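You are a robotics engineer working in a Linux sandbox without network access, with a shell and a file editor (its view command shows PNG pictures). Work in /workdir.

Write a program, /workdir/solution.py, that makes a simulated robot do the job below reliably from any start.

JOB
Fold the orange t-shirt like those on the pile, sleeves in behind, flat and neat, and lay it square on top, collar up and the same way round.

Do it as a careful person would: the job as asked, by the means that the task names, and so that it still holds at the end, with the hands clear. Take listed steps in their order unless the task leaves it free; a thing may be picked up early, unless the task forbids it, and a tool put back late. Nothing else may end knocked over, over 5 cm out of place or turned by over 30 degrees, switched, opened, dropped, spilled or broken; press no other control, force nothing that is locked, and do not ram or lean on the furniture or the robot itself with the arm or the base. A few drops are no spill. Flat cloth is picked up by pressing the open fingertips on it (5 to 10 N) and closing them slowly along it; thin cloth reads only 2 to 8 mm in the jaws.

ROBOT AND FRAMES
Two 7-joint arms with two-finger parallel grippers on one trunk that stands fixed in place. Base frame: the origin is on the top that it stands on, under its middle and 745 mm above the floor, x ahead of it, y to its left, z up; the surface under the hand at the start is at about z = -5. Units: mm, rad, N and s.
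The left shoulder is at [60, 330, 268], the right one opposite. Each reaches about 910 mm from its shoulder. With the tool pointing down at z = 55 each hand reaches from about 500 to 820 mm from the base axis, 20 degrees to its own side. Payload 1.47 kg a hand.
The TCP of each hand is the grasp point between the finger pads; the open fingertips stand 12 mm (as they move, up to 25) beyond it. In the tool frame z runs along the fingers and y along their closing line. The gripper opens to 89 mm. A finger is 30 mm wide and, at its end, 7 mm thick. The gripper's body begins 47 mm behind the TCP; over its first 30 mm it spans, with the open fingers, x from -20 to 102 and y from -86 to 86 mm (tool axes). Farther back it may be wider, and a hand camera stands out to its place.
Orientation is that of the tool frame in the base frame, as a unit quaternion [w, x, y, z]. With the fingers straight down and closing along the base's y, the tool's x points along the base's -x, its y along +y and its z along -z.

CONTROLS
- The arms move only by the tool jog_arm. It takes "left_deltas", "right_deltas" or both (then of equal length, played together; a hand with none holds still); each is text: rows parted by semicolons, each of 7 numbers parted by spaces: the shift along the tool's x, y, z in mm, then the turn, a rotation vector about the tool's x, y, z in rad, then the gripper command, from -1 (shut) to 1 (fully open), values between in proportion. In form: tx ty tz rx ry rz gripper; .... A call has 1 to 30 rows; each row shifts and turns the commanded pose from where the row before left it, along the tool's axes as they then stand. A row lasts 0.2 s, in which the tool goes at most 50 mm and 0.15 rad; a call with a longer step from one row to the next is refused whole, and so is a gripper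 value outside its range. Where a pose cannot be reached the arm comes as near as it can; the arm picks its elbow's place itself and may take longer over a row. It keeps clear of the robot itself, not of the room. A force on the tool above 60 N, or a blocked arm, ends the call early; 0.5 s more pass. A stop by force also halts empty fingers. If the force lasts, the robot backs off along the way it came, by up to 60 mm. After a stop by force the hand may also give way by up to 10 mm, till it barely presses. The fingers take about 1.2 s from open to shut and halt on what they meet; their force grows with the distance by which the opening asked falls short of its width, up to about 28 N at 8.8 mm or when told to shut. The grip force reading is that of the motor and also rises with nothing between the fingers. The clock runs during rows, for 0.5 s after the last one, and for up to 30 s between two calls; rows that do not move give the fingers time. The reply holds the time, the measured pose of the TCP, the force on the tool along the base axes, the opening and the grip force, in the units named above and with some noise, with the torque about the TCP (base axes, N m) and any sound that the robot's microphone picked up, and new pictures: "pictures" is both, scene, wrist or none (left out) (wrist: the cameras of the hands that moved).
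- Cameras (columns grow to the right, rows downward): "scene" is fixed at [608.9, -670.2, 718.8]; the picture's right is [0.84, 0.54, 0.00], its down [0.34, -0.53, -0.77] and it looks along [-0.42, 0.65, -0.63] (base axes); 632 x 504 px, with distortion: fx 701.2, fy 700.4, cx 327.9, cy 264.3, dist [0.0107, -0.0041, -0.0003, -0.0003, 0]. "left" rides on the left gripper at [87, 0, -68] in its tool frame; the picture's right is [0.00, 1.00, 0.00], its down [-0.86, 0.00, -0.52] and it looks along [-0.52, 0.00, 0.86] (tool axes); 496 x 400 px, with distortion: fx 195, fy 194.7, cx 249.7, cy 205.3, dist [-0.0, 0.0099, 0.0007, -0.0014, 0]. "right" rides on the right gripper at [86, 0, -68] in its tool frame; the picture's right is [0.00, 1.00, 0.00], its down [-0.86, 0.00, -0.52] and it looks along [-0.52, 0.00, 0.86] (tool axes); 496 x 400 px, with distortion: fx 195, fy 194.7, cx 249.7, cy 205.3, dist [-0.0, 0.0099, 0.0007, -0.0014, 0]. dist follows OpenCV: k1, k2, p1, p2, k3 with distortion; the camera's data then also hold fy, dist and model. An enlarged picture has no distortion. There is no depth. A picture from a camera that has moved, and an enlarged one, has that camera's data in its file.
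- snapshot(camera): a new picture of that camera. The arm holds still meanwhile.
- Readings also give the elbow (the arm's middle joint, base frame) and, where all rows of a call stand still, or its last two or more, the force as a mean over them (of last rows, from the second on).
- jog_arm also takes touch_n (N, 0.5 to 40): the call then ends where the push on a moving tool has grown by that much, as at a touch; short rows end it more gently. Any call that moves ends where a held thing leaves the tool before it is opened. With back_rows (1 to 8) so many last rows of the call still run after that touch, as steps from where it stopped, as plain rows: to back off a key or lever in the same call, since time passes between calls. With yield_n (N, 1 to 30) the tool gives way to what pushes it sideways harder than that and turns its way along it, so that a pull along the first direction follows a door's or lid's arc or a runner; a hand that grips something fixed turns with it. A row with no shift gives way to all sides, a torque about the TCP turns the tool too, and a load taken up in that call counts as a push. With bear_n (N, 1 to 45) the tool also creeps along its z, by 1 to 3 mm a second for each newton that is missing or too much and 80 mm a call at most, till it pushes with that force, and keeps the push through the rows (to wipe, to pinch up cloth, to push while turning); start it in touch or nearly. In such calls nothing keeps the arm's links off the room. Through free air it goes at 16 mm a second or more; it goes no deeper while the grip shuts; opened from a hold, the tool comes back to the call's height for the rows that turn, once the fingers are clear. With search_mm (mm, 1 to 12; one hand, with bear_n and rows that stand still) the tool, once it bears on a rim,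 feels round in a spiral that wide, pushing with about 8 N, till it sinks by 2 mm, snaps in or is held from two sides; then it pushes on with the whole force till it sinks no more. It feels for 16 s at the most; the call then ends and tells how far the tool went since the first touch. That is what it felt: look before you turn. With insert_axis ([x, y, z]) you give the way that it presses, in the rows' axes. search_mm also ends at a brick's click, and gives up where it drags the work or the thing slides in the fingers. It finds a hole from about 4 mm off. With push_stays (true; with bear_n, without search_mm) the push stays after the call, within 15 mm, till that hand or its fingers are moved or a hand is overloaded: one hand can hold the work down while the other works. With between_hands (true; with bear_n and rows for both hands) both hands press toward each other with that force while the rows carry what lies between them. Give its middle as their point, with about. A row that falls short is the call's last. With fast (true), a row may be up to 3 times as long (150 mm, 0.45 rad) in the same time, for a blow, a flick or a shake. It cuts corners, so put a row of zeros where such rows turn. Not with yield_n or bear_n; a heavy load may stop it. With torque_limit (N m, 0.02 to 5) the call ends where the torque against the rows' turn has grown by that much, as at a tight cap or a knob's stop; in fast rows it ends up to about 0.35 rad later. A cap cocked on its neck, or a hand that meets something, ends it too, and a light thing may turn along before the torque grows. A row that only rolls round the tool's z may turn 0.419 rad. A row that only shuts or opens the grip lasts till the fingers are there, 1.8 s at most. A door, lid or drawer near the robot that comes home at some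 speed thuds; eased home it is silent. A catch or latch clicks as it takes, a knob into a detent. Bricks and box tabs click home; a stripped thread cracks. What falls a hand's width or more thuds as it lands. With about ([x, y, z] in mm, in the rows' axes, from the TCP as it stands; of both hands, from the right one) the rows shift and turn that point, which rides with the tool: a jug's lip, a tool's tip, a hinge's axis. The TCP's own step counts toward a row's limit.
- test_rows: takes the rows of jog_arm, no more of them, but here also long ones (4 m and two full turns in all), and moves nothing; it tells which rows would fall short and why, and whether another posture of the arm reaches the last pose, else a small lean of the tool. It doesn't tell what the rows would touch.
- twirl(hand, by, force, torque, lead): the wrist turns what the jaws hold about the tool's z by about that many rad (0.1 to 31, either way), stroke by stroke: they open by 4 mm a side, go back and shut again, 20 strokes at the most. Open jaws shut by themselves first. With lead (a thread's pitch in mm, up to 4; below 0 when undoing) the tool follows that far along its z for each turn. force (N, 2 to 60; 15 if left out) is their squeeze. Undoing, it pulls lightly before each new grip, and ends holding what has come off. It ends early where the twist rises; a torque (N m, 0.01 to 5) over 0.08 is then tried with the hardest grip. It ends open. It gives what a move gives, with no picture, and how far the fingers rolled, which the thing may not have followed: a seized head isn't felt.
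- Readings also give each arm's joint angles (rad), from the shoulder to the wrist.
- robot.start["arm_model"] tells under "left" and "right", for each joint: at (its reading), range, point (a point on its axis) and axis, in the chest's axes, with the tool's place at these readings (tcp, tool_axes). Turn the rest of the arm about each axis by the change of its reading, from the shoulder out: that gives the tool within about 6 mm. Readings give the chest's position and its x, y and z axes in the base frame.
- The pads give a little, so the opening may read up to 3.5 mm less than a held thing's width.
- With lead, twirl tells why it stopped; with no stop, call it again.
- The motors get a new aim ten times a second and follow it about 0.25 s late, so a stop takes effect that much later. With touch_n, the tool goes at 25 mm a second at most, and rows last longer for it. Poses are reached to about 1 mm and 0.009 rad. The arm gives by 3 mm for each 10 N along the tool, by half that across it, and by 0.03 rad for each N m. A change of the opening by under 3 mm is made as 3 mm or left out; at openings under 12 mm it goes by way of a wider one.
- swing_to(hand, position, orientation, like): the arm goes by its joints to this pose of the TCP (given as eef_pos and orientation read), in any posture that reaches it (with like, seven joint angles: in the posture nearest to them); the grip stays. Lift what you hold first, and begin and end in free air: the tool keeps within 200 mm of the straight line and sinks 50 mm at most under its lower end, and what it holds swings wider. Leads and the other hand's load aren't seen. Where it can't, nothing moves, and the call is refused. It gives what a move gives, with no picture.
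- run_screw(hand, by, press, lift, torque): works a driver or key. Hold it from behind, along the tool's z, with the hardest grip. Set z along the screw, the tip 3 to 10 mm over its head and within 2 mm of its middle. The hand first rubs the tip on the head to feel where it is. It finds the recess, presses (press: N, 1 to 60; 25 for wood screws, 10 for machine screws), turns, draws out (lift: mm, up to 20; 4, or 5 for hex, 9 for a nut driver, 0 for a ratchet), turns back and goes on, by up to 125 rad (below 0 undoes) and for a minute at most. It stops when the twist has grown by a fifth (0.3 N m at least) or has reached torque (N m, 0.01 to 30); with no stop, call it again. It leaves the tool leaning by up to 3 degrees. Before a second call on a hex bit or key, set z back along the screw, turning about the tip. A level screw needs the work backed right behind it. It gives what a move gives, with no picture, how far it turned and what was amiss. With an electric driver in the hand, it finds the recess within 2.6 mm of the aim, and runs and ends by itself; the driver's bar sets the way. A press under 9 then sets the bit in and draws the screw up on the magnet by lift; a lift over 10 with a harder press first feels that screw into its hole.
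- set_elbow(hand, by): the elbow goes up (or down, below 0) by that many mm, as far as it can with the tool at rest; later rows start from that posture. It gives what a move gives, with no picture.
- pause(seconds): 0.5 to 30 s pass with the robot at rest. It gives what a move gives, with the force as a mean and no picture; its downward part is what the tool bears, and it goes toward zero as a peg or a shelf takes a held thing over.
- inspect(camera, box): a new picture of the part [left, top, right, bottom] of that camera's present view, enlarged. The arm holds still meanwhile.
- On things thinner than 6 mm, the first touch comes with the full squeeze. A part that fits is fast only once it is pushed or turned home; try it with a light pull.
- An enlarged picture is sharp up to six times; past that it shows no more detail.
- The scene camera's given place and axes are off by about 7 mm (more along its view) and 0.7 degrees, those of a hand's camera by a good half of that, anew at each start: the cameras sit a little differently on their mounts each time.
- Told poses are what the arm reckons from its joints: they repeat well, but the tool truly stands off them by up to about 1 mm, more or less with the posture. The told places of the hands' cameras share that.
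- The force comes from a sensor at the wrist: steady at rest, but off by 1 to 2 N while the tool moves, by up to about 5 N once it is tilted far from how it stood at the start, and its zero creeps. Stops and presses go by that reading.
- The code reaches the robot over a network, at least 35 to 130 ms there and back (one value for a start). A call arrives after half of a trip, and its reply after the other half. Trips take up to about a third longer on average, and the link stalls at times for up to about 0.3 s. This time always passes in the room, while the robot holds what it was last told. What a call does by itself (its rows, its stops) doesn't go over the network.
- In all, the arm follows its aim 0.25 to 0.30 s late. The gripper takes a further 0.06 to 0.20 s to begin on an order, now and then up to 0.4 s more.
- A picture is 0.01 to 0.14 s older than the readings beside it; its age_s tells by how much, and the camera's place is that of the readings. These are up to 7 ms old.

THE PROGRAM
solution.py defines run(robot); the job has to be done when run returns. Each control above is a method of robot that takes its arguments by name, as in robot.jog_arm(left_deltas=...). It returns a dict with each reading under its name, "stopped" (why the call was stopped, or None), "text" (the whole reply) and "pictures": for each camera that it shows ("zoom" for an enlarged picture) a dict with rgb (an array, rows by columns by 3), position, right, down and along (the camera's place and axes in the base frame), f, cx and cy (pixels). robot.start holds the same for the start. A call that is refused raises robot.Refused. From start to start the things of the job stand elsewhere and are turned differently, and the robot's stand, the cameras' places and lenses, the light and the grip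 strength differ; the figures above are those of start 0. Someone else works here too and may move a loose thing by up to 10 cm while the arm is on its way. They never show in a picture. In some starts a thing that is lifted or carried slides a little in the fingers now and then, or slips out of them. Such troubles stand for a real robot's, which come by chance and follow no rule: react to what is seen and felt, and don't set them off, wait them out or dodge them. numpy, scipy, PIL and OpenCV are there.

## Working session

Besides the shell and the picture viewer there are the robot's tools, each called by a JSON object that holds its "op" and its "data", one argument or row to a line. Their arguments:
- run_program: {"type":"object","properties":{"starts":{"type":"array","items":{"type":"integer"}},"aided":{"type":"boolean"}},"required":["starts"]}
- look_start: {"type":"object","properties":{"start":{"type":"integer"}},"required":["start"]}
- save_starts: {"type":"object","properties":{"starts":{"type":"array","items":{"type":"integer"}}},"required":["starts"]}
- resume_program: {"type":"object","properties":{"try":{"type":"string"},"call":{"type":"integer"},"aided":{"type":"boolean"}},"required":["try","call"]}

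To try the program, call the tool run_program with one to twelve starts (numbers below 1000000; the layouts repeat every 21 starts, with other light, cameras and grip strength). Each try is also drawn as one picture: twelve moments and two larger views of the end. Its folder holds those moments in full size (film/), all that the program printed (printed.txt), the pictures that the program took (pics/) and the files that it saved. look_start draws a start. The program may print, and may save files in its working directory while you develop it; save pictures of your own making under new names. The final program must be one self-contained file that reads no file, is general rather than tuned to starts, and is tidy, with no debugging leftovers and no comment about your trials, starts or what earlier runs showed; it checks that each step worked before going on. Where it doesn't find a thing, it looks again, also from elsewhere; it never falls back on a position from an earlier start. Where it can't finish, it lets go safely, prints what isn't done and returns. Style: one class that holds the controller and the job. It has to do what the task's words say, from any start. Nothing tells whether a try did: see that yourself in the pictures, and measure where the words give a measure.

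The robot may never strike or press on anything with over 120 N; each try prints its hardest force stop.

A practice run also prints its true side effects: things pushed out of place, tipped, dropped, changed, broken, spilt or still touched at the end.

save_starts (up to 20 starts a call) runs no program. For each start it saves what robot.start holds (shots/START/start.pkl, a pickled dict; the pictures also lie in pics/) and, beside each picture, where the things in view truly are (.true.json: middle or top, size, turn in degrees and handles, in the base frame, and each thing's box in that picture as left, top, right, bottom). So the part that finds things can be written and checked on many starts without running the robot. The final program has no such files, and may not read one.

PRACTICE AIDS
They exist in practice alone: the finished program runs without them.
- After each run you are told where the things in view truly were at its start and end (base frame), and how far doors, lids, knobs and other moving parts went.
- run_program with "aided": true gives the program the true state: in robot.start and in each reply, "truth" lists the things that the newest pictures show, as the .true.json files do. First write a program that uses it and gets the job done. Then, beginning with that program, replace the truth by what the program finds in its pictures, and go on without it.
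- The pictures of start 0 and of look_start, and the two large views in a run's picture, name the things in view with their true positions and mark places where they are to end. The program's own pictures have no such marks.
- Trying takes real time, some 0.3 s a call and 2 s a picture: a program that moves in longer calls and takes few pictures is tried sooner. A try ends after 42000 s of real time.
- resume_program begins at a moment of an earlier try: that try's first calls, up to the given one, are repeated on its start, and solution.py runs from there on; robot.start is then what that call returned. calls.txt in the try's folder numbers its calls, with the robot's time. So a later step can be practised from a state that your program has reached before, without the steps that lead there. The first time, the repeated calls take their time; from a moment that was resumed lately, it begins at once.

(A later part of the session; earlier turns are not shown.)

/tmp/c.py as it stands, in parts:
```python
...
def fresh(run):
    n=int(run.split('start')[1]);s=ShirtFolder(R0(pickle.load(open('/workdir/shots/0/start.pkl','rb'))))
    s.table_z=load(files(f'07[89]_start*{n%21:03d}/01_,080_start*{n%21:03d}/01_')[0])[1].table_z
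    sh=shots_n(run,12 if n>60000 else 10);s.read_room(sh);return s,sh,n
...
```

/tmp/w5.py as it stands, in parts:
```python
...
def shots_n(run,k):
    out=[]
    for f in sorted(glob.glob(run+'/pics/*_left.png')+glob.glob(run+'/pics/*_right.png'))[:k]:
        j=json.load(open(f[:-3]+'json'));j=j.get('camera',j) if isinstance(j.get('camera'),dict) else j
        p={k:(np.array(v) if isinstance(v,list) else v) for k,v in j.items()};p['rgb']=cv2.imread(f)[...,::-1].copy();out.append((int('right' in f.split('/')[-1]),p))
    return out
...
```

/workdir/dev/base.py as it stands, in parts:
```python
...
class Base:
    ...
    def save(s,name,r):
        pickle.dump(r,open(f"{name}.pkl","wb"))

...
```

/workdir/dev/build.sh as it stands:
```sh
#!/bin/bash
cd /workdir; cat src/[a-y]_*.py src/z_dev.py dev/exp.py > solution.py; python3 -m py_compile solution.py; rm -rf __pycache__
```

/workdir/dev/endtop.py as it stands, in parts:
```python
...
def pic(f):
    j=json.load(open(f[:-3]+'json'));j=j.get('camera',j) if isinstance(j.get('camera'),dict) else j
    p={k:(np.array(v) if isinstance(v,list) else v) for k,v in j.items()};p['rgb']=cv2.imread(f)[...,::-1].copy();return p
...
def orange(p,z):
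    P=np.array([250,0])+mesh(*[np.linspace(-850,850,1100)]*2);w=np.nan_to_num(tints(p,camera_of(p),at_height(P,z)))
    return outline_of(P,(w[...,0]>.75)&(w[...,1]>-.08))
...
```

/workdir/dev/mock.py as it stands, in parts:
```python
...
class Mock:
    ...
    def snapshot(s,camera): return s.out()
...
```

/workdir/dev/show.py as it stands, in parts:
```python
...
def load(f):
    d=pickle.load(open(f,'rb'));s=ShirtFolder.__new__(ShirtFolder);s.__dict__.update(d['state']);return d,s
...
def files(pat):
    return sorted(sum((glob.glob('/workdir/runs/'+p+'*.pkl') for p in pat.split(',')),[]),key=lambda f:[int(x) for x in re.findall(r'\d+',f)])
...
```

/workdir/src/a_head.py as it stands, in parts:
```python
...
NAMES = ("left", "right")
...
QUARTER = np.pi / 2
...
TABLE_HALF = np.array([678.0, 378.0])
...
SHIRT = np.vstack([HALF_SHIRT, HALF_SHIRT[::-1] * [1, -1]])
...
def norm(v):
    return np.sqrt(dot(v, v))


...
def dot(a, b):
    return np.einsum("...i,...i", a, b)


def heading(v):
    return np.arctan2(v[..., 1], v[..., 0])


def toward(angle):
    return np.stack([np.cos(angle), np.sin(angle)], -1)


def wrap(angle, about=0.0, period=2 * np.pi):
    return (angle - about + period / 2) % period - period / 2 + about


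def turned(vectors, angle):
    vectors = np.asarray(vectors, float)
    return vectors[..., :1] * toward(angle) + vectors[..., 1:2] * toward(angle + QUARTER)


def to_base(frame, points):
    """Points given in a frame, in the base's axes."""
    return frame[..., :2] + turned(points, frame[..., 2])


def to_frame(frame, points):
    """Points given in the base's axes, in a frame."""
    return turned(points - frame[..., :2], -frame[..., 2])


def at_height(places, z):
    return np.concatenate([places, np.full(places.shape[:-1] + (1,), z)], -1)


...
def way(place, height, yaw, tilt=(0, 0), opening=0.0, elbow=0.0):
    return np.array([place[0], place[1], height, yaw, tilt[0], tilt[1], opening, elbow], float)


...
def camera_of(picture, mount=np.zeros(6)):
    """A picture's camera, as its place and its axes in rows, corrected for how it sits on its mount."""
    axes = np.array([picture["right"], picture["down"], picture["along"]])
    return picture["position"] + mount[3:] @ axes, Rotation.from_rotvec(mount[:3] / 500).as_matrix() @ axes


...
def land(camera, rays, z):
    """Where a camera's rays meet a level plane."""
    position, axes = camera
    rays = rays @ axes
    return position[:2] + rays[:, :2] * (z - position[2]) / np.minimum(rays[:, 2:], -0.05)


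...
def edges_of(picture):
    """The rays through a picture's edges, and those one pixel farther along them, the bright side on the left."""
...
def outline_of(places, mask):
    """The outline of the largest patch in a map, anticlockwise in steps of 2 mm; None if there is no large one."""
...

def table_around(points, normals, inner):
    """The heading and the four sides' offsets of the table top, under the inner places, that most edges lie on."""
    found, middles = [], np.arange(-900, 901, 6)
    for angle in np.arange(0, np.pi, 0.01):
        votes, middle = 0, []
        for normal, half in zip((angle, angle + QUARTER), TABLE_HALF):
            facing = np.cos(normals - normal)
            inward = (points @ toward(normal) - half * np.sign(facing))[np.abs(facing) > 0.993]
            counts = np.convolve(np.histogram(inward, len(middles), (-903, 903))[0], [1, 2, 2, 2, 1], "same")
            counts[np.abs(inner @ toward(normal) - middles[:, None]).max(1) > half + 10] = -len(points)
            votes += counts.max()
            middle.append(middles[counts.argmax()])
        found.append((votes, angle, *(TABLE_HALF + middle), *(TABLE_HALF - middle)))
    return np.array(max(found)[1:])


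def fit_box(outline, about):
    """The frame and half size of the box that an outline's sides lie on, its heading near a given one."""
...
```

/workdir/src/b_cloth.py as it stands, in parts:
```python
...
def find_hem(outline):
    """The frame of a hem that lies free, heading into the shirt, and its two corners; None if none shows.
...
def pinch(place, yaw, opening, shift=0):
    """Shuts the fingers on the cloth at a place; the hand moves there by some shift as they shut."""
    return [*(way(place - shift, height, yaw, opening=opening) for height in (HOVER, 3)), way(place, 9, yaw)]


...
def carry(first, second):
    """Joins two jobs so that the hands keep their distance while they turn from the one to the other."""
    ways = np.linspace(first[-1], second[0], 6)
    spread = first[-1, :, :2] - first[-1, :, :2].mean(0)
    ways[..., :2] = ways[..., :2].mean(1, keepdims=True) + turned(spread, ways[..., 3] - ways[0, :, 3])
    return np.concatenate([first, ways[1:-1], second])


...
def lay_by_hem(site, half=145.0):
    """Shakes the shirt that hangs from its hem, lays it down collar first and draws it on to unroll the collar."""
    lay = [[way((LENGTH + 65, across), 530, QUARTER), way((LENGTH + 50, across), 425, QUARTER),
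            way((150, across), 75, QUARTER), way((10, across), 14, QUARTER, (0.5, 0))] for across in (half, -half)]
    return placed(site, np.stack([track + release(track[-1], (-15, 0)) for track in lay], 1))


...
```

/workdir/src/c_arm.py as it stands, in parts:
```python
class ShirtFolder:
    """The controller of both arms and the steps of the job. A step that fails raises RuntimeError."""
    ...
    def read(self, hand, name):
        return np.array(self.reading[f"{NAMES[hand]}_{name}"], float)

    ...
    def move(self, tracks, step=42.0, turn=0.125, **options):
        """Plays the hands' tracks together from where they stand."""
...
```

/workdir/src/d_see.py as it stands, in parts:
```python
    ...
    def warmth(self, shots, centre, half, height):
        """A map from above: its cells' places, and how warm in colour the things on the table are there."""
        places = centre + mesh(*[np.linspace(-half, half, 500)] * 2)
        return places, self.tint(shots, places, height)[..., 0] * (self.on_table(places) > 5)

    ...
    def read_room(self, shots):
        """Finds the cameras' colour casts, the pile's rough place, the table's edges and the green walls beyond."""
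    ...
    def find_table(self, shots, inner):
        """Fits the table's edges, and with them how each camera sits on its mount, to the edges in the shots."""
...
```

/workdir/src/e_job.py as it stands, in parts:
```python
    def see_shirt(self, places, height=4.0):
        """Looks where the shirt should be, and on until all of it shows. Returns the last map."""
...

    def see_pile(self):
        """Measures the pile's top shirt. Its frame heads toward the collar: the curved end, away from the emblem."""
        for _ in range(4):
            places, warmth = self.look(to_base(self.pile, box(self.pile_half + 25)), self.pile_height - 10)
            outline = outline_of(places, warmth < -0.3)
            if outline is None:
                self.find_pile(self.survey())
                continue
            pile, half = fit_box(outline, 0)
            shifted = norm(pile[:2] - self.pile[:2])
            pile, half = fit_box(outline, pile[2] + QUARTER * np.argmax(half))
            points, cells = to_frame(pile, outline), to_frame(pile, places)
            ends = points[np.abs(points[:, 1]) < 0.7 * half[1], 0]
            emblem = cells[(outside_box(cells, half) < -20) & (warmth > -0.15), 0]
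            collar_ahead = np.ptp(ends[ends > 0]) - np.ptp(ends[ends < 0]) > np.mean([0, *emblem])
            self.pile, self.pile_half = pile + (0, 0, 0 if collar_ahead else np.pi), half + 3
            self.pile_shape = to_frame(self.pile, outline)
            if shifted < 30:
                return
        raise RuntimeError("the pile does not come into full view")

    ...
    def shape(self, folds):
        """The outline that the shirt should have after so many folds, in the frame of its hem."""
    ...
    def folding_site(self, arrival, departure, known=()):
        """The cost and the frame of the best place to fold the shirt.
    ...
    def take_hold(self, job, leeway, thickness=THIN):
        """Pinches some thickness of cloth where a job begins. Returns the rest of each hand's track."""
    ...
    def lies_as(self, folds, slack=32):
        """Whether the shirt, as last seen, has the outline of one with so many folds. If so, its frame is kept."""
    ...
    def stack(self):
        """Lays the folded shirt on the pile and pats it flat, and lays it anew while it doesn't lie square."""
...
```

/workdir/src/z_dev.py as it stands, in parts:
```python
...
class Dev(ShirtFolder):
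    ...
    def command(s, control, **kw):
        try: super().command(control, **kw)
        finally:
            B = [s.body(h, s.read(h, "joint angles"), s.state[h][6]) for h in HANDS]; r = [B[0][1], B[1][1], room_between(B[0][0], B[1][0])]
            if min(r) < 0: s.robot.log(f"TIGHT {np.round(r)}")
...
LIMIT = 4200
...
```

View /workdir/dev/m.png

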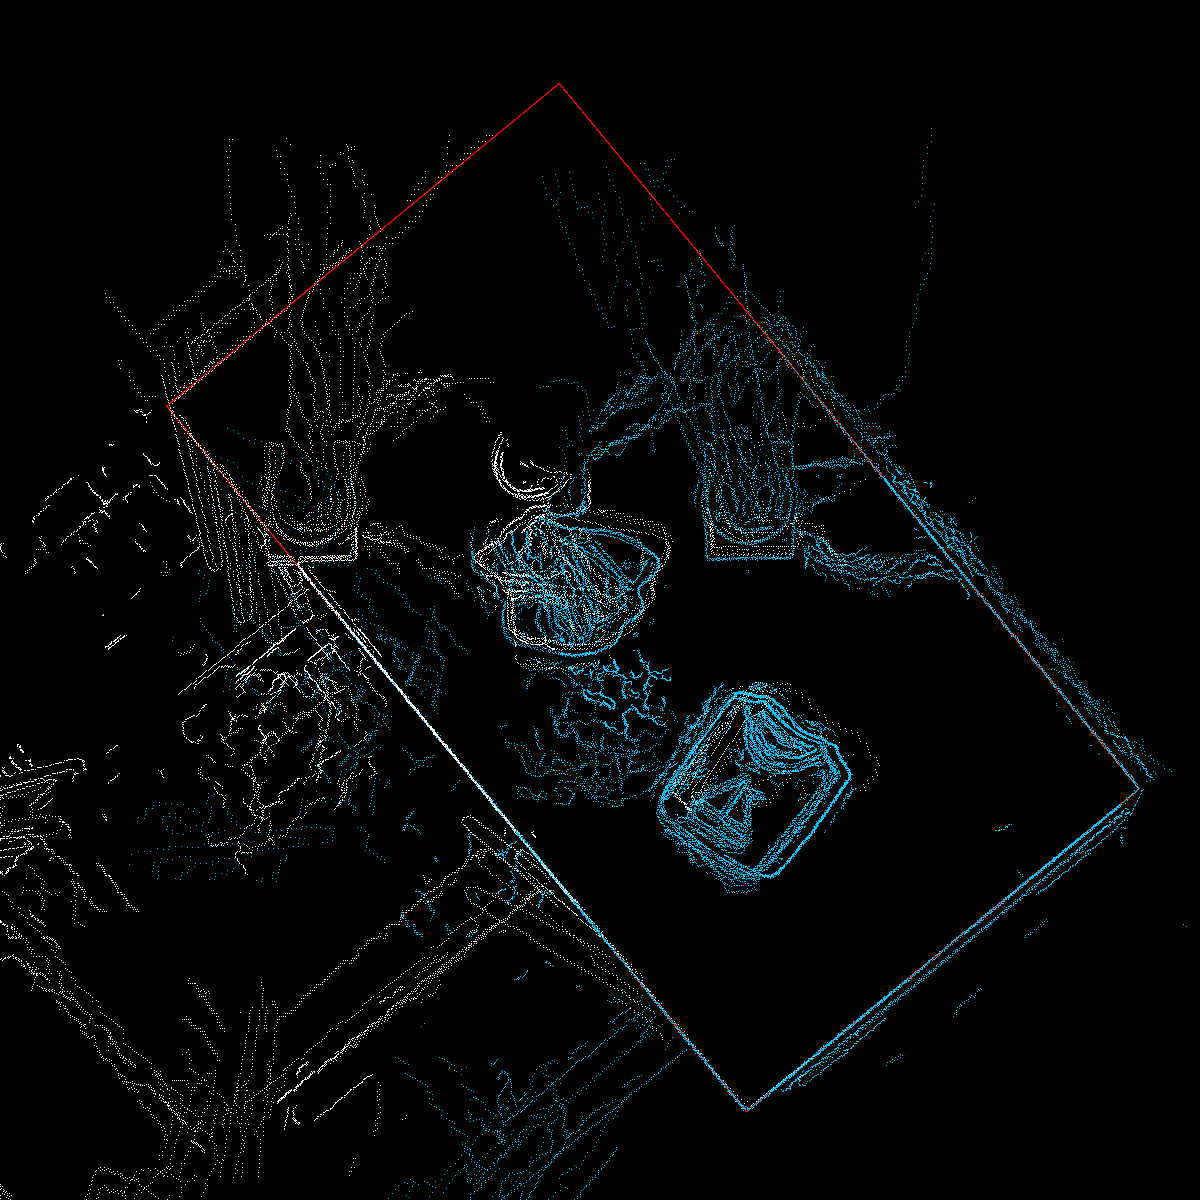

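View /workdir/dev/m2.png

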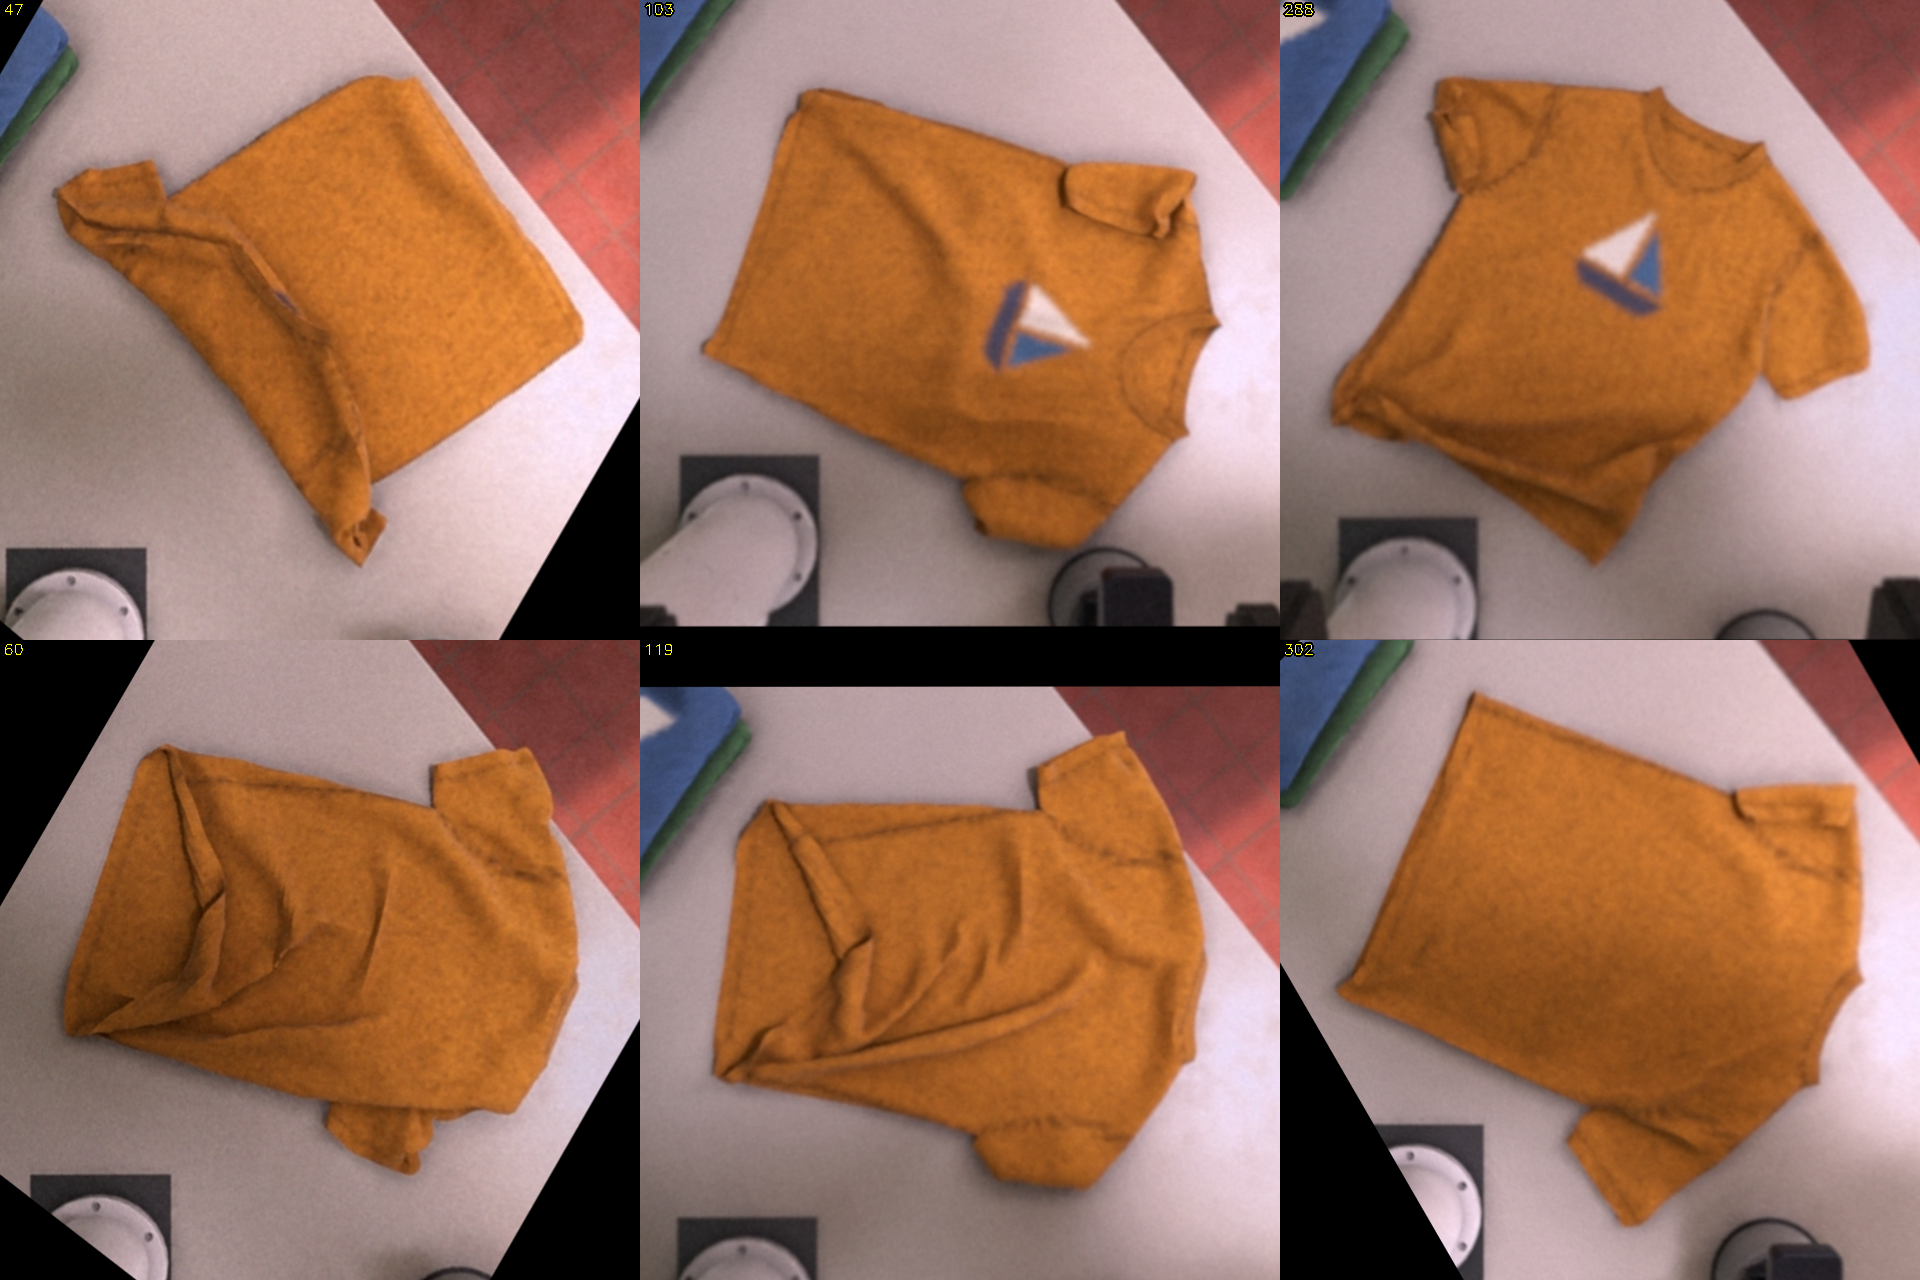

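```bash
cd /workdir && python3 - <<'E'
import glob,re,collections
C=collections.defaultdict(list)
for f in sorted(glob.glob('runs/06[3-9]*/log.txt')+glob.glob('runs/07[7-9]*/log.txt')+glob.glob('runs/080*/log.txt')):
    t=open(f).read();n=int(re.search(r'start(\d+)',f)[1])
    if '01_see_pile' not in t: continue
    m=re.findall(r'turn_over z.*\n.*LIES 0 \w+ miss=(\d+)',t)
    C[n%21].append('/'.join(m))
for k in sorted(C): print(k,C[k])
E
cat shots/5/pics/*scene.true.json | head -c 900; echo
cat > /tmp/cal.py <<'E'
import sys;sys.path.insert(0,'/workdir/dev');sys.path.insert(0,'/tmp')
from w5 import *
def fit(s,shots,edges,guess,w,size,rounds):
    def landed(m,k=0): return np.vstack([land(camera_of(p,m[h]),r[k],s.table_z) for (h,p),r in zip(shots,edges)])
    def misses(g): return (dot(landed(g[5:].reshape(2,6)),toward(g[0]+sides*QUARTER))-g[1+sides])/far
    told=np.zeros((2,6));normals=heading(landed(told,1)-landed(told))-QUARTER
    eyes=np.repeat([p['position'] for _,p in shots],[len(r[0]) for r in edges],axis=0);far=np.maximum(norm(at_height(landed(told),s.table_z)-eyes)/500,1)**1.5
    sides=np.round((normals-guess[0])/QUARTER).astype(int)%4
    kept=(np.abs(misses(guess))<18)&(np.abs(wrap(normals-guess[0],0,QUARTER))<.12);doubt=np.r_[.1,[30]*4,[3]*12]
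    half=TABLE_HALF if guess[1]+guess[3]>1000 else TABLE_HALF[::-1]
    return least_squares(lambda t:np.r_[w*np.arcsinh(misses(t)[kept]/2),(t-guess)/doubt,size*(t[1:3]+t[3:5]-2*half)],guess,max_nfev=12).x[5:].reshape(2,6)
V=[(.6,0,1),(.3,0,1),(.15,0,1),(.08,0,1),(.6,1,1),(.3,1,1),(.15,1,1),(.08,1,1)]
done=set();R=[];part=int(sys.argv[1]);G=[];ta=table_around
def spy(*a): G.append(ta(*a));return G[-1]
ShirtFolder.find_table.__globals__['table_around']=spy
for f in files('0[4-9][0-9]*/01_')[::-1]:
    run=f.rsplit('/',1)[0];n=int(run.split('start')[1])
    if n in done or n%2!=part or n%21==20: continue
    try: d,s=load(f);sh=shots_n(run,12 if n>60000 else 10);assert len(sh)>=10 and len(s.edges)==4 and s.white.shape==(2,2) and 'see_pile' in f
    except Exception: continue
    done.add(n);s.read_room(sh);g=np.r_[G[-1],np.zeros(12)];E=[edges_of(p) for _,p in sh];row=[]
    for v in [None]+V:
        s.mount=np.zeros((2,6)) if v is None else fit(s,sh,E,g,*v)
        pl,w=s.warmth([(d['hand'],d['pic'])],s.pile[:2],200,d['height']);b=BLUE[n%21];a=np.radians(b[3]+90);fr,hf=fit_box(outline_of(pl,w<-.3),a)
        row.append(np.r_[n,d['hand'],to_frame(fr,np.array(b[:2],float)),np.degrees(fr[2]-a),2*hf,s.mount.ravel()])
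    R.append(row);np.save(f'/tmp/cal{part}.npy',R)
E
export OMP_NUM_THREADS=1; (timeout 540 python3 /tmp/cal.py 0 & timeout 540 python3 /tmp/cal.py 1; wait)
cat > /tmp/cal2.py <<'E'
import numpy as np;np.set_printoptions(precision=2,suppress=True,linewidth=200)
R=np.concatenate([np.load(f'/tmp/cal{k}.npy') for k in (0,1)]);R=R[R[:,0,0]%21!=10];print(R.shape);L=R[:,0,0]%21
for k in range(R.shape[1]):
    r=R[:,k];m=r[:,7:].reshape(-1,2,6);spin=m[...,:3]@(0,-.515,.857);e=r[:,2:4]-r[:,2:4].mean(0)
    print(k,'mean',r[:,2:7].mean(0),'std',r[:,2:7].std(0),'worst',np.sort(np.hypot(*e.T))[-3:],'spin',spin.std().round(1),spin[L==5].mean().round(1),'head5',r[L==5,4].mean().round(1))
E
python3 /tmp/cal2.py
```

```text
0 ['7', '25/23', '12']
1 ['20', '27', '10', '8', '15']
2 ['9', '7', '15', '25/10', '8', '29/17', '8', '17']
3 ['21', '36/34/50/34/36/22/18', '18', '30', '8/9']
4 ['14']
5 ['12', '10', '18', '20', '15/12/16', '9']
6 ['5', '9', '7', '16', '19']
7 ['11', '15']
8 ['50/7/11', '20', '34/12/13']
9 ['154/13', '106/14/7/13']
10 ['21', '18', '29', '11']
11 ['26', '16']
12 ['14', '33/48', '19', '19/22/28/14', '17', '3']
13 ['18/29/31']
14 ['26', '15', '15', '9', '29', '13']
15 ['13/9', '7', '17', '', '12']
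16 ['31', '7', '26', '10', '24', '9']
17 ['21', '22/16']
18 ['22', '8', '30', '20/106/82/100/79/94/83/93', '11/19', '18/33/20']
19 ['22', '7', '13/172', '15/150', '20']
20 ['26']
{"time_s": 0.0, "things": [{"name": "orange t-shirt", "centre": [176.0, 55.0, 25.0], "corners": [[256.0, -30.0, 4.0], [268.0, 94.0, 30.0], [133.0, 183.0, 6.0], [93.0, -25.0, 7.0]], "top_z": 72.0, "own_corners": [[163.0, 69.0, 0.0], [165.0, 3.0, 0.0], [167.0, -39.0, 4.0], [153.0, 151.0, 0.0]], "lies_open": 0.24, "neck": [121.0, -46.0, 0.0], "box": [243, 315, 362, 383]}, {"name": "folded blue t-shirt", "centre": [474.0, 326.0, 30.0], "size": [189.0, 229.0, 21.0], "yaw": 53.0, "tilt": 0, "foot_top_z": [20.0, 41.0], "box": [457, 353, 556, 431]}, {"name": "folded green t-shirt", "centre": [458.0, 326.0, 9.0], "size": [189.0, 229.0, 21.0], "yaw": 50.0, "tilt": 0, "foot_top_z": [-3.0, 21.0], "box": [451, 362, 547, 438]}]}
(90, 9, 19)
0 mean [  2.36  -0.28   0.55 216.05 179.37] std [3.45 3.8  0.31 2.13 1.81] worst [ 9.44 10.97 12.53] spin 0.0 0.0 head5 0.4
1 mean [  2.86  -0.13   0.63 216.16 179.45] std [0.94 1.14 0.39 1.04 0.94] worst [2.72 2.86 3.06] spin 3.6 8.9 head5 1.5
2 mean [  2.88  -0.09   0.59 216.2  179.5 ] std [0.9  1.11 0.31 1.21 1.08] worst [2.82 2.96 3.11] spin 2.8 5.3 head5 1.1
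3 mean [  2.82  -0.05   0.58 216.27 179.55] std [0.9  1.13 0.28 1.52 1.3 ] worst [2.78 3.1  3.32] spin 2.2 3.4 head5 0.9
4 mean [  2.76  -0.08   0.58 216.21 179.51] std [1.04 1.21 0.27 1.68 1.45] worst [3.11 3.21 3.81] spin 1.5 1.8 head5 0.8
5 mean [  2.76  -0.19   0.67 215.96 179.29] std [1.05 1.16 0.52 0.89 0.81] worst [2.83 3.02 3.05] spin 4.5 13.3 head5 2.1
6 mean [  2.81  -0.17   0.62 215.93 179.26] std [0.93 1.13 0.39 0.91 0.83] worst [2.8  2.83 3.1 ] spin 3.3 8.2 head5 1.5
7 mean [  2.79  -0.15   0.6  215.91 179.24] std [0.92 1.12 0.31 0.98 0.86] worst [2.89 3.02 3.24] spin 2.5 4.9 head5 1.2
8 mean [  2.75  -0.09   0.58 215.93 179.26] std [1.04 1.19 0.28 1.15 1.01] worst [3.16 3.41 3.63] spin 1.6 2.2 head5 0.9
```

```bash
cd /workdir && cp -r src old/src_082 && cat > /tmp/mk.py <<'E'
import sys;sys.path.insert(0,'/tmp')
from c import *
run='/workdir/runs/082_start84005';s,sh,n=fresh(run);o=load(files('080_start63005/01_')[0])[1];s.pile_height=o.pile_height
Z=sorted(glob.glob(run+'/pics/*_zoom.png'),key=lambda f:int(f.split('/')[-1].split('_')[0]))
pl,w=s.warmth([(0,pic(Z[1]))],s.pile[:2],450,31);ol=outline_of(pl,w<-.3);s.pile,h=fit_box(ol,np.radians(143));s.pile_half=h+3;s.pile_shape=to_frame(s.pile,ol);print(s.pile,s.table_z)
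pickle.dump(dict(n=46,state={k:v for k,v in s.__dict__.items() if k not in('robot','lens')},shirt=orange(pic(Z[4]),5)),open('/workdir/runs/x84005_.pkl','wb'))
E
python3 /tmp/mk.py; sed -n '44,60p' runs/082_start84005/calls.txt | tr '\n' ';'; cat > dev/exp.py <<'E'
RESUME = {84005: "x84005_"}; LIMIT = 9000
INSIDE, OPENING, SHIFT = 2, 30, 0
def hang_by_hem(hem, corners, site, flip):
    spots, yaw = corners + turned([(INSIDE, -14), (INSIDE, 14)], hem[2]), hem[2] + QUARTER
    lift = [pinch(spot, yaw, OPENING, SHIFT * toward(hem[2])) + [way(spot + 150 * toward(hem[2]), 465, yaw)] for spot in spots]
    lay = lay_by_hem(site, norm(spots[0] - spots[1]) / 2 - 1)
    lay[..., 3] = yaw + wrap(site[2] - hem[2] + flip * np.pi)
    return carry(np.stack(lift, 1), lay[:, ::-1] if flip else lay)
class Exp(Dev):
    def vary(s, n): pass
    def hang(self, job, leeway, shakes):
        tracks = self.take_hold(job, leeway)
        for c in NAMES: self.robot.snapshot(camera=c)
        self.move({hand: track[:-7] for hand, track in tracks.items()}, pictures="both")
        self.move({hand: [track[-8] - way((0, 0), 70, 0), track[-8]] * shakes for hand, track in tracks.items()}, step=130, turn=0.38, fast=True)
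        self.move({hand: track[-7:] for hand, track in tracks.items()})
    def resumed(s, n):
        d = pickle.load(open(glob.glob(f"/workdir/runs/{RESUME[n]}*.pkl")[0], "rb"))
        s.command(s.robot.pause, seconds=0.5)
        s.see_shirt(d["shirt"]); hem = find_hem(s.shirt); site = np.array([330, 300, 4.38])
        _, site = s.folding_site(partial(hang_by_hem, *hem, flip=True), s.departure)
        s.hang(hang_by_hem(*hem, site, True), 1, 3); s.frame = site
        s.see_shirt(to_base(site, SHIRT)); s.lies_as(0)
E
bash dev/build.sh
```

```text
[564.14 450.26   2.54] -1.3995000049999504
44 203.3 s swing_to;45 205.6 s swing_to;46 207.3 s jog_arm;47 207.4 s inspect;48 232.8 s jog_arm;49 236.0 s swing_to;50 237.9 s swing_to;51 239.4 s jog_arm;52 243.5 s jog_arm;53 249.0 s jog_arm;54 251.2 s jog_arm;55 257.2 s jog_arm;56 259.6 s swing_to;57 262.2 s swing_to;58 265.4 s swing_to;59 267.1 s jog_arm;60 267.2 s inspect;Traceback (most recent call last):
  File "/tmp/mk.py", line 6, in <module>
    pickle.dump(dict(n=46,state={k:v for k,v in s.__dict__.items() if k not in('robot','lens')},shirt=orange(pic(Z[4]),5)),open('/workdir/runs/x84005_.pkl','wb'))
                                                                                                      ^^^^^^
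NameError: name 'orange' is not defined. Did you mean: 'range'?
```

{"op": "resume_program", "data": {
  "try": "082_start84005",
  "call": 46
}}

```text
start 84005: the program ran to its end; ended at 207 s after 0 calls; force stops 0; side effects: wh pile was pushed out of place; picture: runs/083_start84005/film.png
truly, at the start (base frame, mm): orange t-shirt middle [176.0, 55.0, 25.0], its own corners (two of the hem, then the upper outer ends) [[163.0, 69.0, 0.0], [165.0, 3.0, 0.0], [167.0, -39.0, 4.0], [153.0, 151.0, 0.0]], the middle of its top edge [121.0, -46.0, 0.0], 24% lying open; folded blue t-shirt middle [474.0, 326.0, 30.0], turned 53.0 degrees; folded green t-shirt middle [458.0, 326.0, 9.0], turned 50.0 degrees
truly, at the end (base frame, mm): orange t-shirt middle [359.0, 112.0, 6.0], its own corners (two of the hem, then the upper outer ends) [[334.0, -136.0, 4.0], [560.0, 45.0, 0.0], [462.0, 332.0, 4.0], [162.0, 77.0, 28.0]], the middle of its top edge [369.0, 143.0, 21.0], 71% lying open
failed: IndexError('list index out of range')
```

```bash
cd /workdir && sed -i 's/^INSIDE, OPENING, SHIFT = .*/INSIDE, OPENING, SHIFT = 17, 32, 16/' dev/exp.py && bash dev/build.sh; cut -c1-200 runs/083*/log.txt
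```

```text
#0 [0s t=207.3] FAILED Traceback (most recent call last):
  File "solution.py", line 1692, in run
    d = pickle.load(open(glob.glob(f"/workdir/runs/{RESUME[n]}*.pkl")[0], "rb"))
                         ~~~~~~~~~~~~~~~~~~~~~~~~~~~~~~~~~~~~~~~~~~~~^^^
IndexError: list index out of range
```

{"op": "resume_program", "data": {
  "try": "082_start84005",
  "call": 46
}}

```text
start 84005: the program ran to its end; ended at 207 s after 0 calls; force stops 0; side effects: wh pile was pushed out of place; picture: runs/084_start84005/film.png
truly, at the start (base frame, mm): orange t-shirt middle [176.0, 55.0, 25.0], its own corners (two of the hem, then the upper outer ends) [[163.0, 69.0, 0.0], [165.0, 3.0, 0.0], [167.0, -39.0, 4.0], [153.0, 151.0, 0.0]], the middle of its top edge [121.0, -46.0, 0.0], 24% lying open; folded blue t-shirt middle [474.0, 326.0, 30.0], turned 53.0 degrees; folded green t-shirt middle [458.0, 326.0, 9.0], turned 50.0 degrees
truly, at the end (base frame, mm): orange t-shirt middle [359.0, 112.0, 6.0], its own corners (two of the hem, then the upper outer ends) [[334.0, -136.0, 4.0], [560.0, 45.0, 0.0], [462.0, 332.0, 4.0], [162.0, 77.0, 28.0]], the middle of its top edge [369.0, 143.0, 21.0], 71% lying open
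failed: IndexError('list index out of range')
```

```bash
cd /workdir && sed -i 's/^from c import \*/from c import *\nfrom endtop import orange/' /tmp/mk.py && python3 /tmp/mk.py && ls runs/x84005_.pkl && sed -i 's/^INSIDE, OPENING, SHIFT = .*/INSIDE, OPENING, SHIFT = 2, 30, 0/' dev/exp.py && bash dev/build.sh
```

```text
[564.14 450.26   2.54] -1.3995000049999504
runs/x84005_.pkl
```

{"op": "resume_program", "data": {
  "try": "082_start84005",
  "call": 46
}}

```text
start 84005: the program ran to its end; ended at 273 s after 18 calls; force stops 0; side effects: wh pile was pushed out of place; picture: runs/085_start84005/film.png
truly, at the start (base frame, mm): orange t-shirt middle [176.0, 55.0, 25.0], its own corners (two of the hem, then the upper outer ends) [[163.0, 69.0, 0.0], [165.0, 3.0, 0.0], [167.0, -39.0, 4.0], [153.0, 151.0, 0.0]], the middle of its top edge [121.0, -46.0, 0.0], 24% lying open; folded blue t-shirt middle [474.0, 326.0, 30.0], turned 53.0 degrees; folded green t-shirt middle [458.0, 326.0, 9.0], turned 50.0 degrees
truly, at the end (base frame, mm): orange t-shirt middle [331.0, 106.0, 6.0], its own corners (two of the hem, then the upper outer ends) [[280.0, 366.0, 12.0], [503.0, 256.0, 3.0], [457.0, -68.0, 30.0], [98.0, 82.0, 19.0]], the middle of its top edge [265.0, -79.0, 6.0], 88% lying open
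```

```bash
cd /workdir && sed -i 's/^INSIDE, OPENING, SHIFT = .*/INSIDE, OPENING, SHIFT = 17, 32, 16/' dev/exp.py && bash dev/build.sh; cut -c1-200 runs/085*/log.txt
```

```text
#47 [1s t=208.4]   resumed<run<<module><_run_code<_run_modu  324 65 492 o=88.8 F=-0 -0 -0 q=0.9 -0.1 0.1 1.4 -0.3 2.0 1.9 | 233 -201 584 o=40.1 F=-0 -0 -0 q=0.7 -0.4 -0.0 1.3 -0.0 2.2 0.7
#48 [4s t=210.1]   swing<swing<swing_in_turn<approach<look  318 56 492 o=88.8 F=-1 -0 -0 q=0.9 -0.1 0.1 1.4 -0.3 2.0 1.9 | 233 -201 584 o=40.1 F=-0 -0 -0 q=0.7 -0.4 -0.0 1.3 -0.0 2.2 0.7
#49 [5s t=None] LOOK 01_resumed z=-1.4 None
#49 [26s t=None] SITE folding_site cost=153 [420.   330.     4.32] 21s
#49 [27s t=None] HOLD room=16 cost=10 1:[354.0, -128.0] yaw=0.6 tilt=0.07,0.37 j3=-0.3 0:[564.0, 14.0] yaw=0.6 tilt=0.03,0.44 j3=0.1
#50 [41s t=234.1]   move<settle<approach<reach_for<reach_for  319 56 492 o=29.5 F=-1 -0 -0 q=0.9 -0.1 0.1 1.4 -0.3 2.0 1.9 | 233 -201 584 o=30.0 F=-0 -0 0 q=0.7 -0.4 -0.0 1.3 -0.0 2.2 0.7
#51 [44s t=237.3]   swing<swing<swing_in_turn<approach<reach  318 56 492 o=29.5 F=-0 -0 -0 q=0.9 -0.1 0.1 1.4 -0.3 2.0 1.9 | 352 -128 124 o=30.0 F=-0 -0 -0 q=0.9 -0.3 -0.3 2.7 -0.1 0.7 0.1
#52 [46s t=239.2]   swing<swing<swing_in_turn<approach<reach  564 13 123 o=29.5 F=-0 -1 -1 q=0.5 0.6 0.1 1.6 -0.1 1.0 1.2 | 353 -128 124 o=30.0 F=-0 -0 0 q=0.9 -0.3 -0.3 2.7 -0.1 0.7 0.1
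#53 [50s t=240.7]   move<take_hold<hang<resumed<run  564 13 27 o=29.5 F=0 -1 4 q=0.5 0.7 0.1 1.7 -0.1 0.8 1.2 | 354 -128 28 o=30.0 F=-0 -0 3 q=0.9 0.0 -0.3 2.7 -0.0 0.3 0.0
#54 [132s t=248.8]   move<take_hold<hang<resumed<run  566 12 27 o=2.4 F=-2 1 8 q=0.5 0.7 0.1 1.6 -0.1 0.8 1.2 | 353 -128 27 o=1.9 F=-1 -0 8 q=0.9 0.0 -0.3 2.7 -0.0 0.3 0.0
#57 [192s t=255.0]   move<hang<resumed<run<<module>  336 -169 548 o=2.4 F=-1 -0 -1 q=0.7 0.2 0.4 1.1 -0.1 1.5 0.7 | 109 -85 550 o=1.9 F=-0 -0 -0 q=0.9 -0.5 0.3 1.5 0.1 2.1 1.6
#58 [207s t=256.9]   move<hang<resumed<run<<module>  339 -174 550 o=2.4 F=-1 -1 -2 q=0.7 0.2 0.4 1.0 -0.1 1.5 0.7 | 111 -86 553 o=1.9 F=0 -0 -0 q=0.9 -0.5 0.3 1.5 0.1 2.1 1.6
#59 [248s t=262.9]   move<hang<resumed<run<<module>  537 281 135 o=26.4 F=-1 -0 -1 q=-0.2 0.3 0.1 1.9 0.4 1.1 -0.7 | 299 365 138 o=25.9 F=-0 -0 0 q=1.1 1.0 0.3 0.9 -0.3 1.1 1.8
#60 [250s t=265.1]   swing<swing<swing_in_turn<approach<look  532 272 444 o=26.4 F=-1 -0 -0 q=-0.0 0.1 0.1 1.3 -0.0 1.7 -0.3 | 299 365 138 o=25.9 F=-0 0 0 q=1.1 1.0 0.3 0.9 -0.3 1.1 1.8
#61 [252s t=267.7]   swing<swing<swing_in_turn<approach<look  532 271 444 o=26.4 F=-1 -0 -0 q=-0.0 0.1 0.1 1.3 -0.0 1.7 -0.3 | 232 -202 584 o=25.9 F=-0 -0 0 q=0.6 -0.4 0.0 1.3 0.0 2.3 1.6
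#62 [255s t=271.1]   swing<swing<swing_in_turn<approach<look  282 94 492 o=26.4 F=-0 -0 -0 q=1.0 -0.3 0.1 1.6 -0.3 2.0 2.0 | 232 -201 584 o=25.9 F=-0 -0 0 q=0.6 -0.4 0.0 1.3 0.0 2.3 1.6
#63 [256s t=272.7]   move<settle<approach<look<look  283 94 492 o=88.3 F=-0 -0 -0 q=1.0 -0.3 0.1 1.6 -0.3 2.0 2.0 | 232 -201 584 o=25.9 F=-0 -0 0 q=0.6 -0.4 0.0 1.3 0.0 2.3 1.6
#64 [257s t=None] LOOK 02_resumed z=-1.4 None
#64 [257s t=None] LIES 0 False miss=46 sur=12 up=False [437.74 320.52   4.32]
```

{"op": "resume_program", "data": {
  "try": "082_start84005",
  "call": 46
}}

```text
start 84005: the program ran to its end; ended at 264 s after 18 calls; force stops 0; side effects: wh pile was pushed out of place; picture: runs/086_start84005/film.png
truly, at the start (base frame, mm): orange t-shirt middle [176.0, 55.0, 25.0], its own corners (two of the hem, then the upper outer ends) [[163.0, 69.0, 0.0], [165.0, 3.0, 0.0], [167.0, -39.0, 4.0], [153.0, 151.0, 0.0]], the middle of its top edge [121.0, -46.0, 0.0], 24% lying open; folded blue t-shirt middle [474.0, 326.0, 30.0], turned 53.0 degrees; folded green t-shirt middle [458.0, 326.0, 9.0], turned 50.0 degrees
truly, at the end (base frame, mm): orange t-shirt middle [337.0, 110.0, 8.0], its own corners (two of the hem, then the upper outer ends) [[269.0, 358.0, 9.0], [468.0, 265.0, 3.0], [416.0, -59.0, 18.0], [191.0, 43.0, 23.0]], the middle of its top edge [277.0, -38.0, 1.0], 77% lying open
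```

```bash
cd /workdir && grep -v swing runs/086*/log.txt | cut -c1-200; cat > /tmp/m.py <<'E'
import cv2,glob,numpy as np,sys
rows=[]
for r in sys.argv[1:]:
    fs=sorted(glob.glob(r+'/pics/*.png'))[-7:]
    ims=[cv2.putText(cv2.resize(cv2.imread(f),(480,380)),r[5:8]+f.split('/')[-1],(5,20),0,.6,(0,0,255),2) for f in fs]
    while len(ims)%4: ims.append(ims[0]*0)
    rows+=[np.hstack(ims[i:i+4]) for i in range(0,len(ims),4)]
cv2.imwrite('/workdir/dev/m.png',np.vstack(rows))
E
python3 /tmp/m.py runs/085* runs/086*
```

```text
#47 [1s t=208.4]   resumed<run<<module><_run_code<_run_modu  324 65 492 o=88.8 F=-0 -0 -0 q=0.9 -0.1 0.1 1.4 -0.3 2.0 1.9 | 233 -201 584 o=40.1 F=-0 -0 -0 q=0.7 -0.4 -0.0 1.3 -0.0 2.2 0.7
#49 [4s t=None] LOOK 01_resumed z=-1.4 None
#49 [22s t=None] SITE folding_site cost=146 [417.42 332.12   4.4 ] 17s
#49 [22s t=None] HOLD room=8 cost=17 1:[352.0, -129.0] yaw=0.6 tilt=0.04,0.39 j3=-0.1 0:[564.0, 12.0] yaw=0.6 tilt=0.02,0.51 j3=0.1
#50 [35s t=230.2]   move<settle<approach<reach_for<reach_for  319 56 492 o=31.7 F=-1 -0 -0 q=0.9 -0.1 0.1 1.4 -0.3 2.0 1.9 | 233 -201 584 o=31.9 F=-0 -0 0 q=0.7 -0.4 -0.0 1.3 -0.0 2.2 0.7
#53 [44s t=237.0]   move<take_hold<hang<resumed<run  565 12 28 o=31.7 F=0 0 5 q=0.5 0.7 0.1 1.7 -0.1 0.8 1.2 | 352 -129 27 o=31.9 F=0 -0 0 q=0.7 0.0 -0.1 2.7 0.0 0.3 -0.0
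#54 [65s t=239.6]   move<take_hold<hang<resumed<run  557 24 28 o=2.4 F=0 -2 5 q=0.5 0.6 0.1 1.7 -0.1 0.8 1.2 | 344 -116 26 o=2.9 F=0 -2 7 q=0.7 0.1 -0.1 2.7 0.0 0.3 0.0
#57 [103s t=245.4]   move<hang<resumed<run<<module>  379 -175 548 o=1.9 F=-1 -0 -1 q=0.7 0.2 0.4 1.0 -0.1 1.4 0.8 | 138 -108 550 o=2.4 F=-0 -0 0 q=0.7 -0.6 0.3 1.5 0.1 2.1 1.3
#58 [113s t=247.4]   move<hang<resumed<run<<module>  376 -174 555 o=1.9 F=-2 -0 1 q=0.7 0.2 0.4 1.0 -0.1 1.4 0.8 | 141 -108 554 o=2.4 F=-1 -0 -0 q=0.7 -0.6 0.3 1.5 0.1 2.1 1.3
#59 [149s t=254.4]   move<hang<resumed<run<<module>  536 298 132 o=26.4 F=-1 -0 -1 q=-0.2 0.3 0.1 1.9 0.5 1.2 -0.6 | 292 357 134 o=25.7 F=-0 -0 0 q=1.0 1.0 0.4 0.9 -0.4 1.2 1.7
#63 [156s t=264.1]   move<settle<approach<look<look  291 86 492 o=88.3 F=-1 -0 -0 q=1.0 -0.2 0.1 1.5 -0.3 2.0 2.0 | 232 -202 584 o=25.7 F=-0 -0 0 q=0.6 -0.4 0.0 1.3 0.0 2.3 1.5
#64 [157s t=None] LOOK 02_resumed z=-1.4 None
#64 [157s t=None] LIES 0 False miss=60 sur=3 up=False [427.4  335.36   4.45]
```

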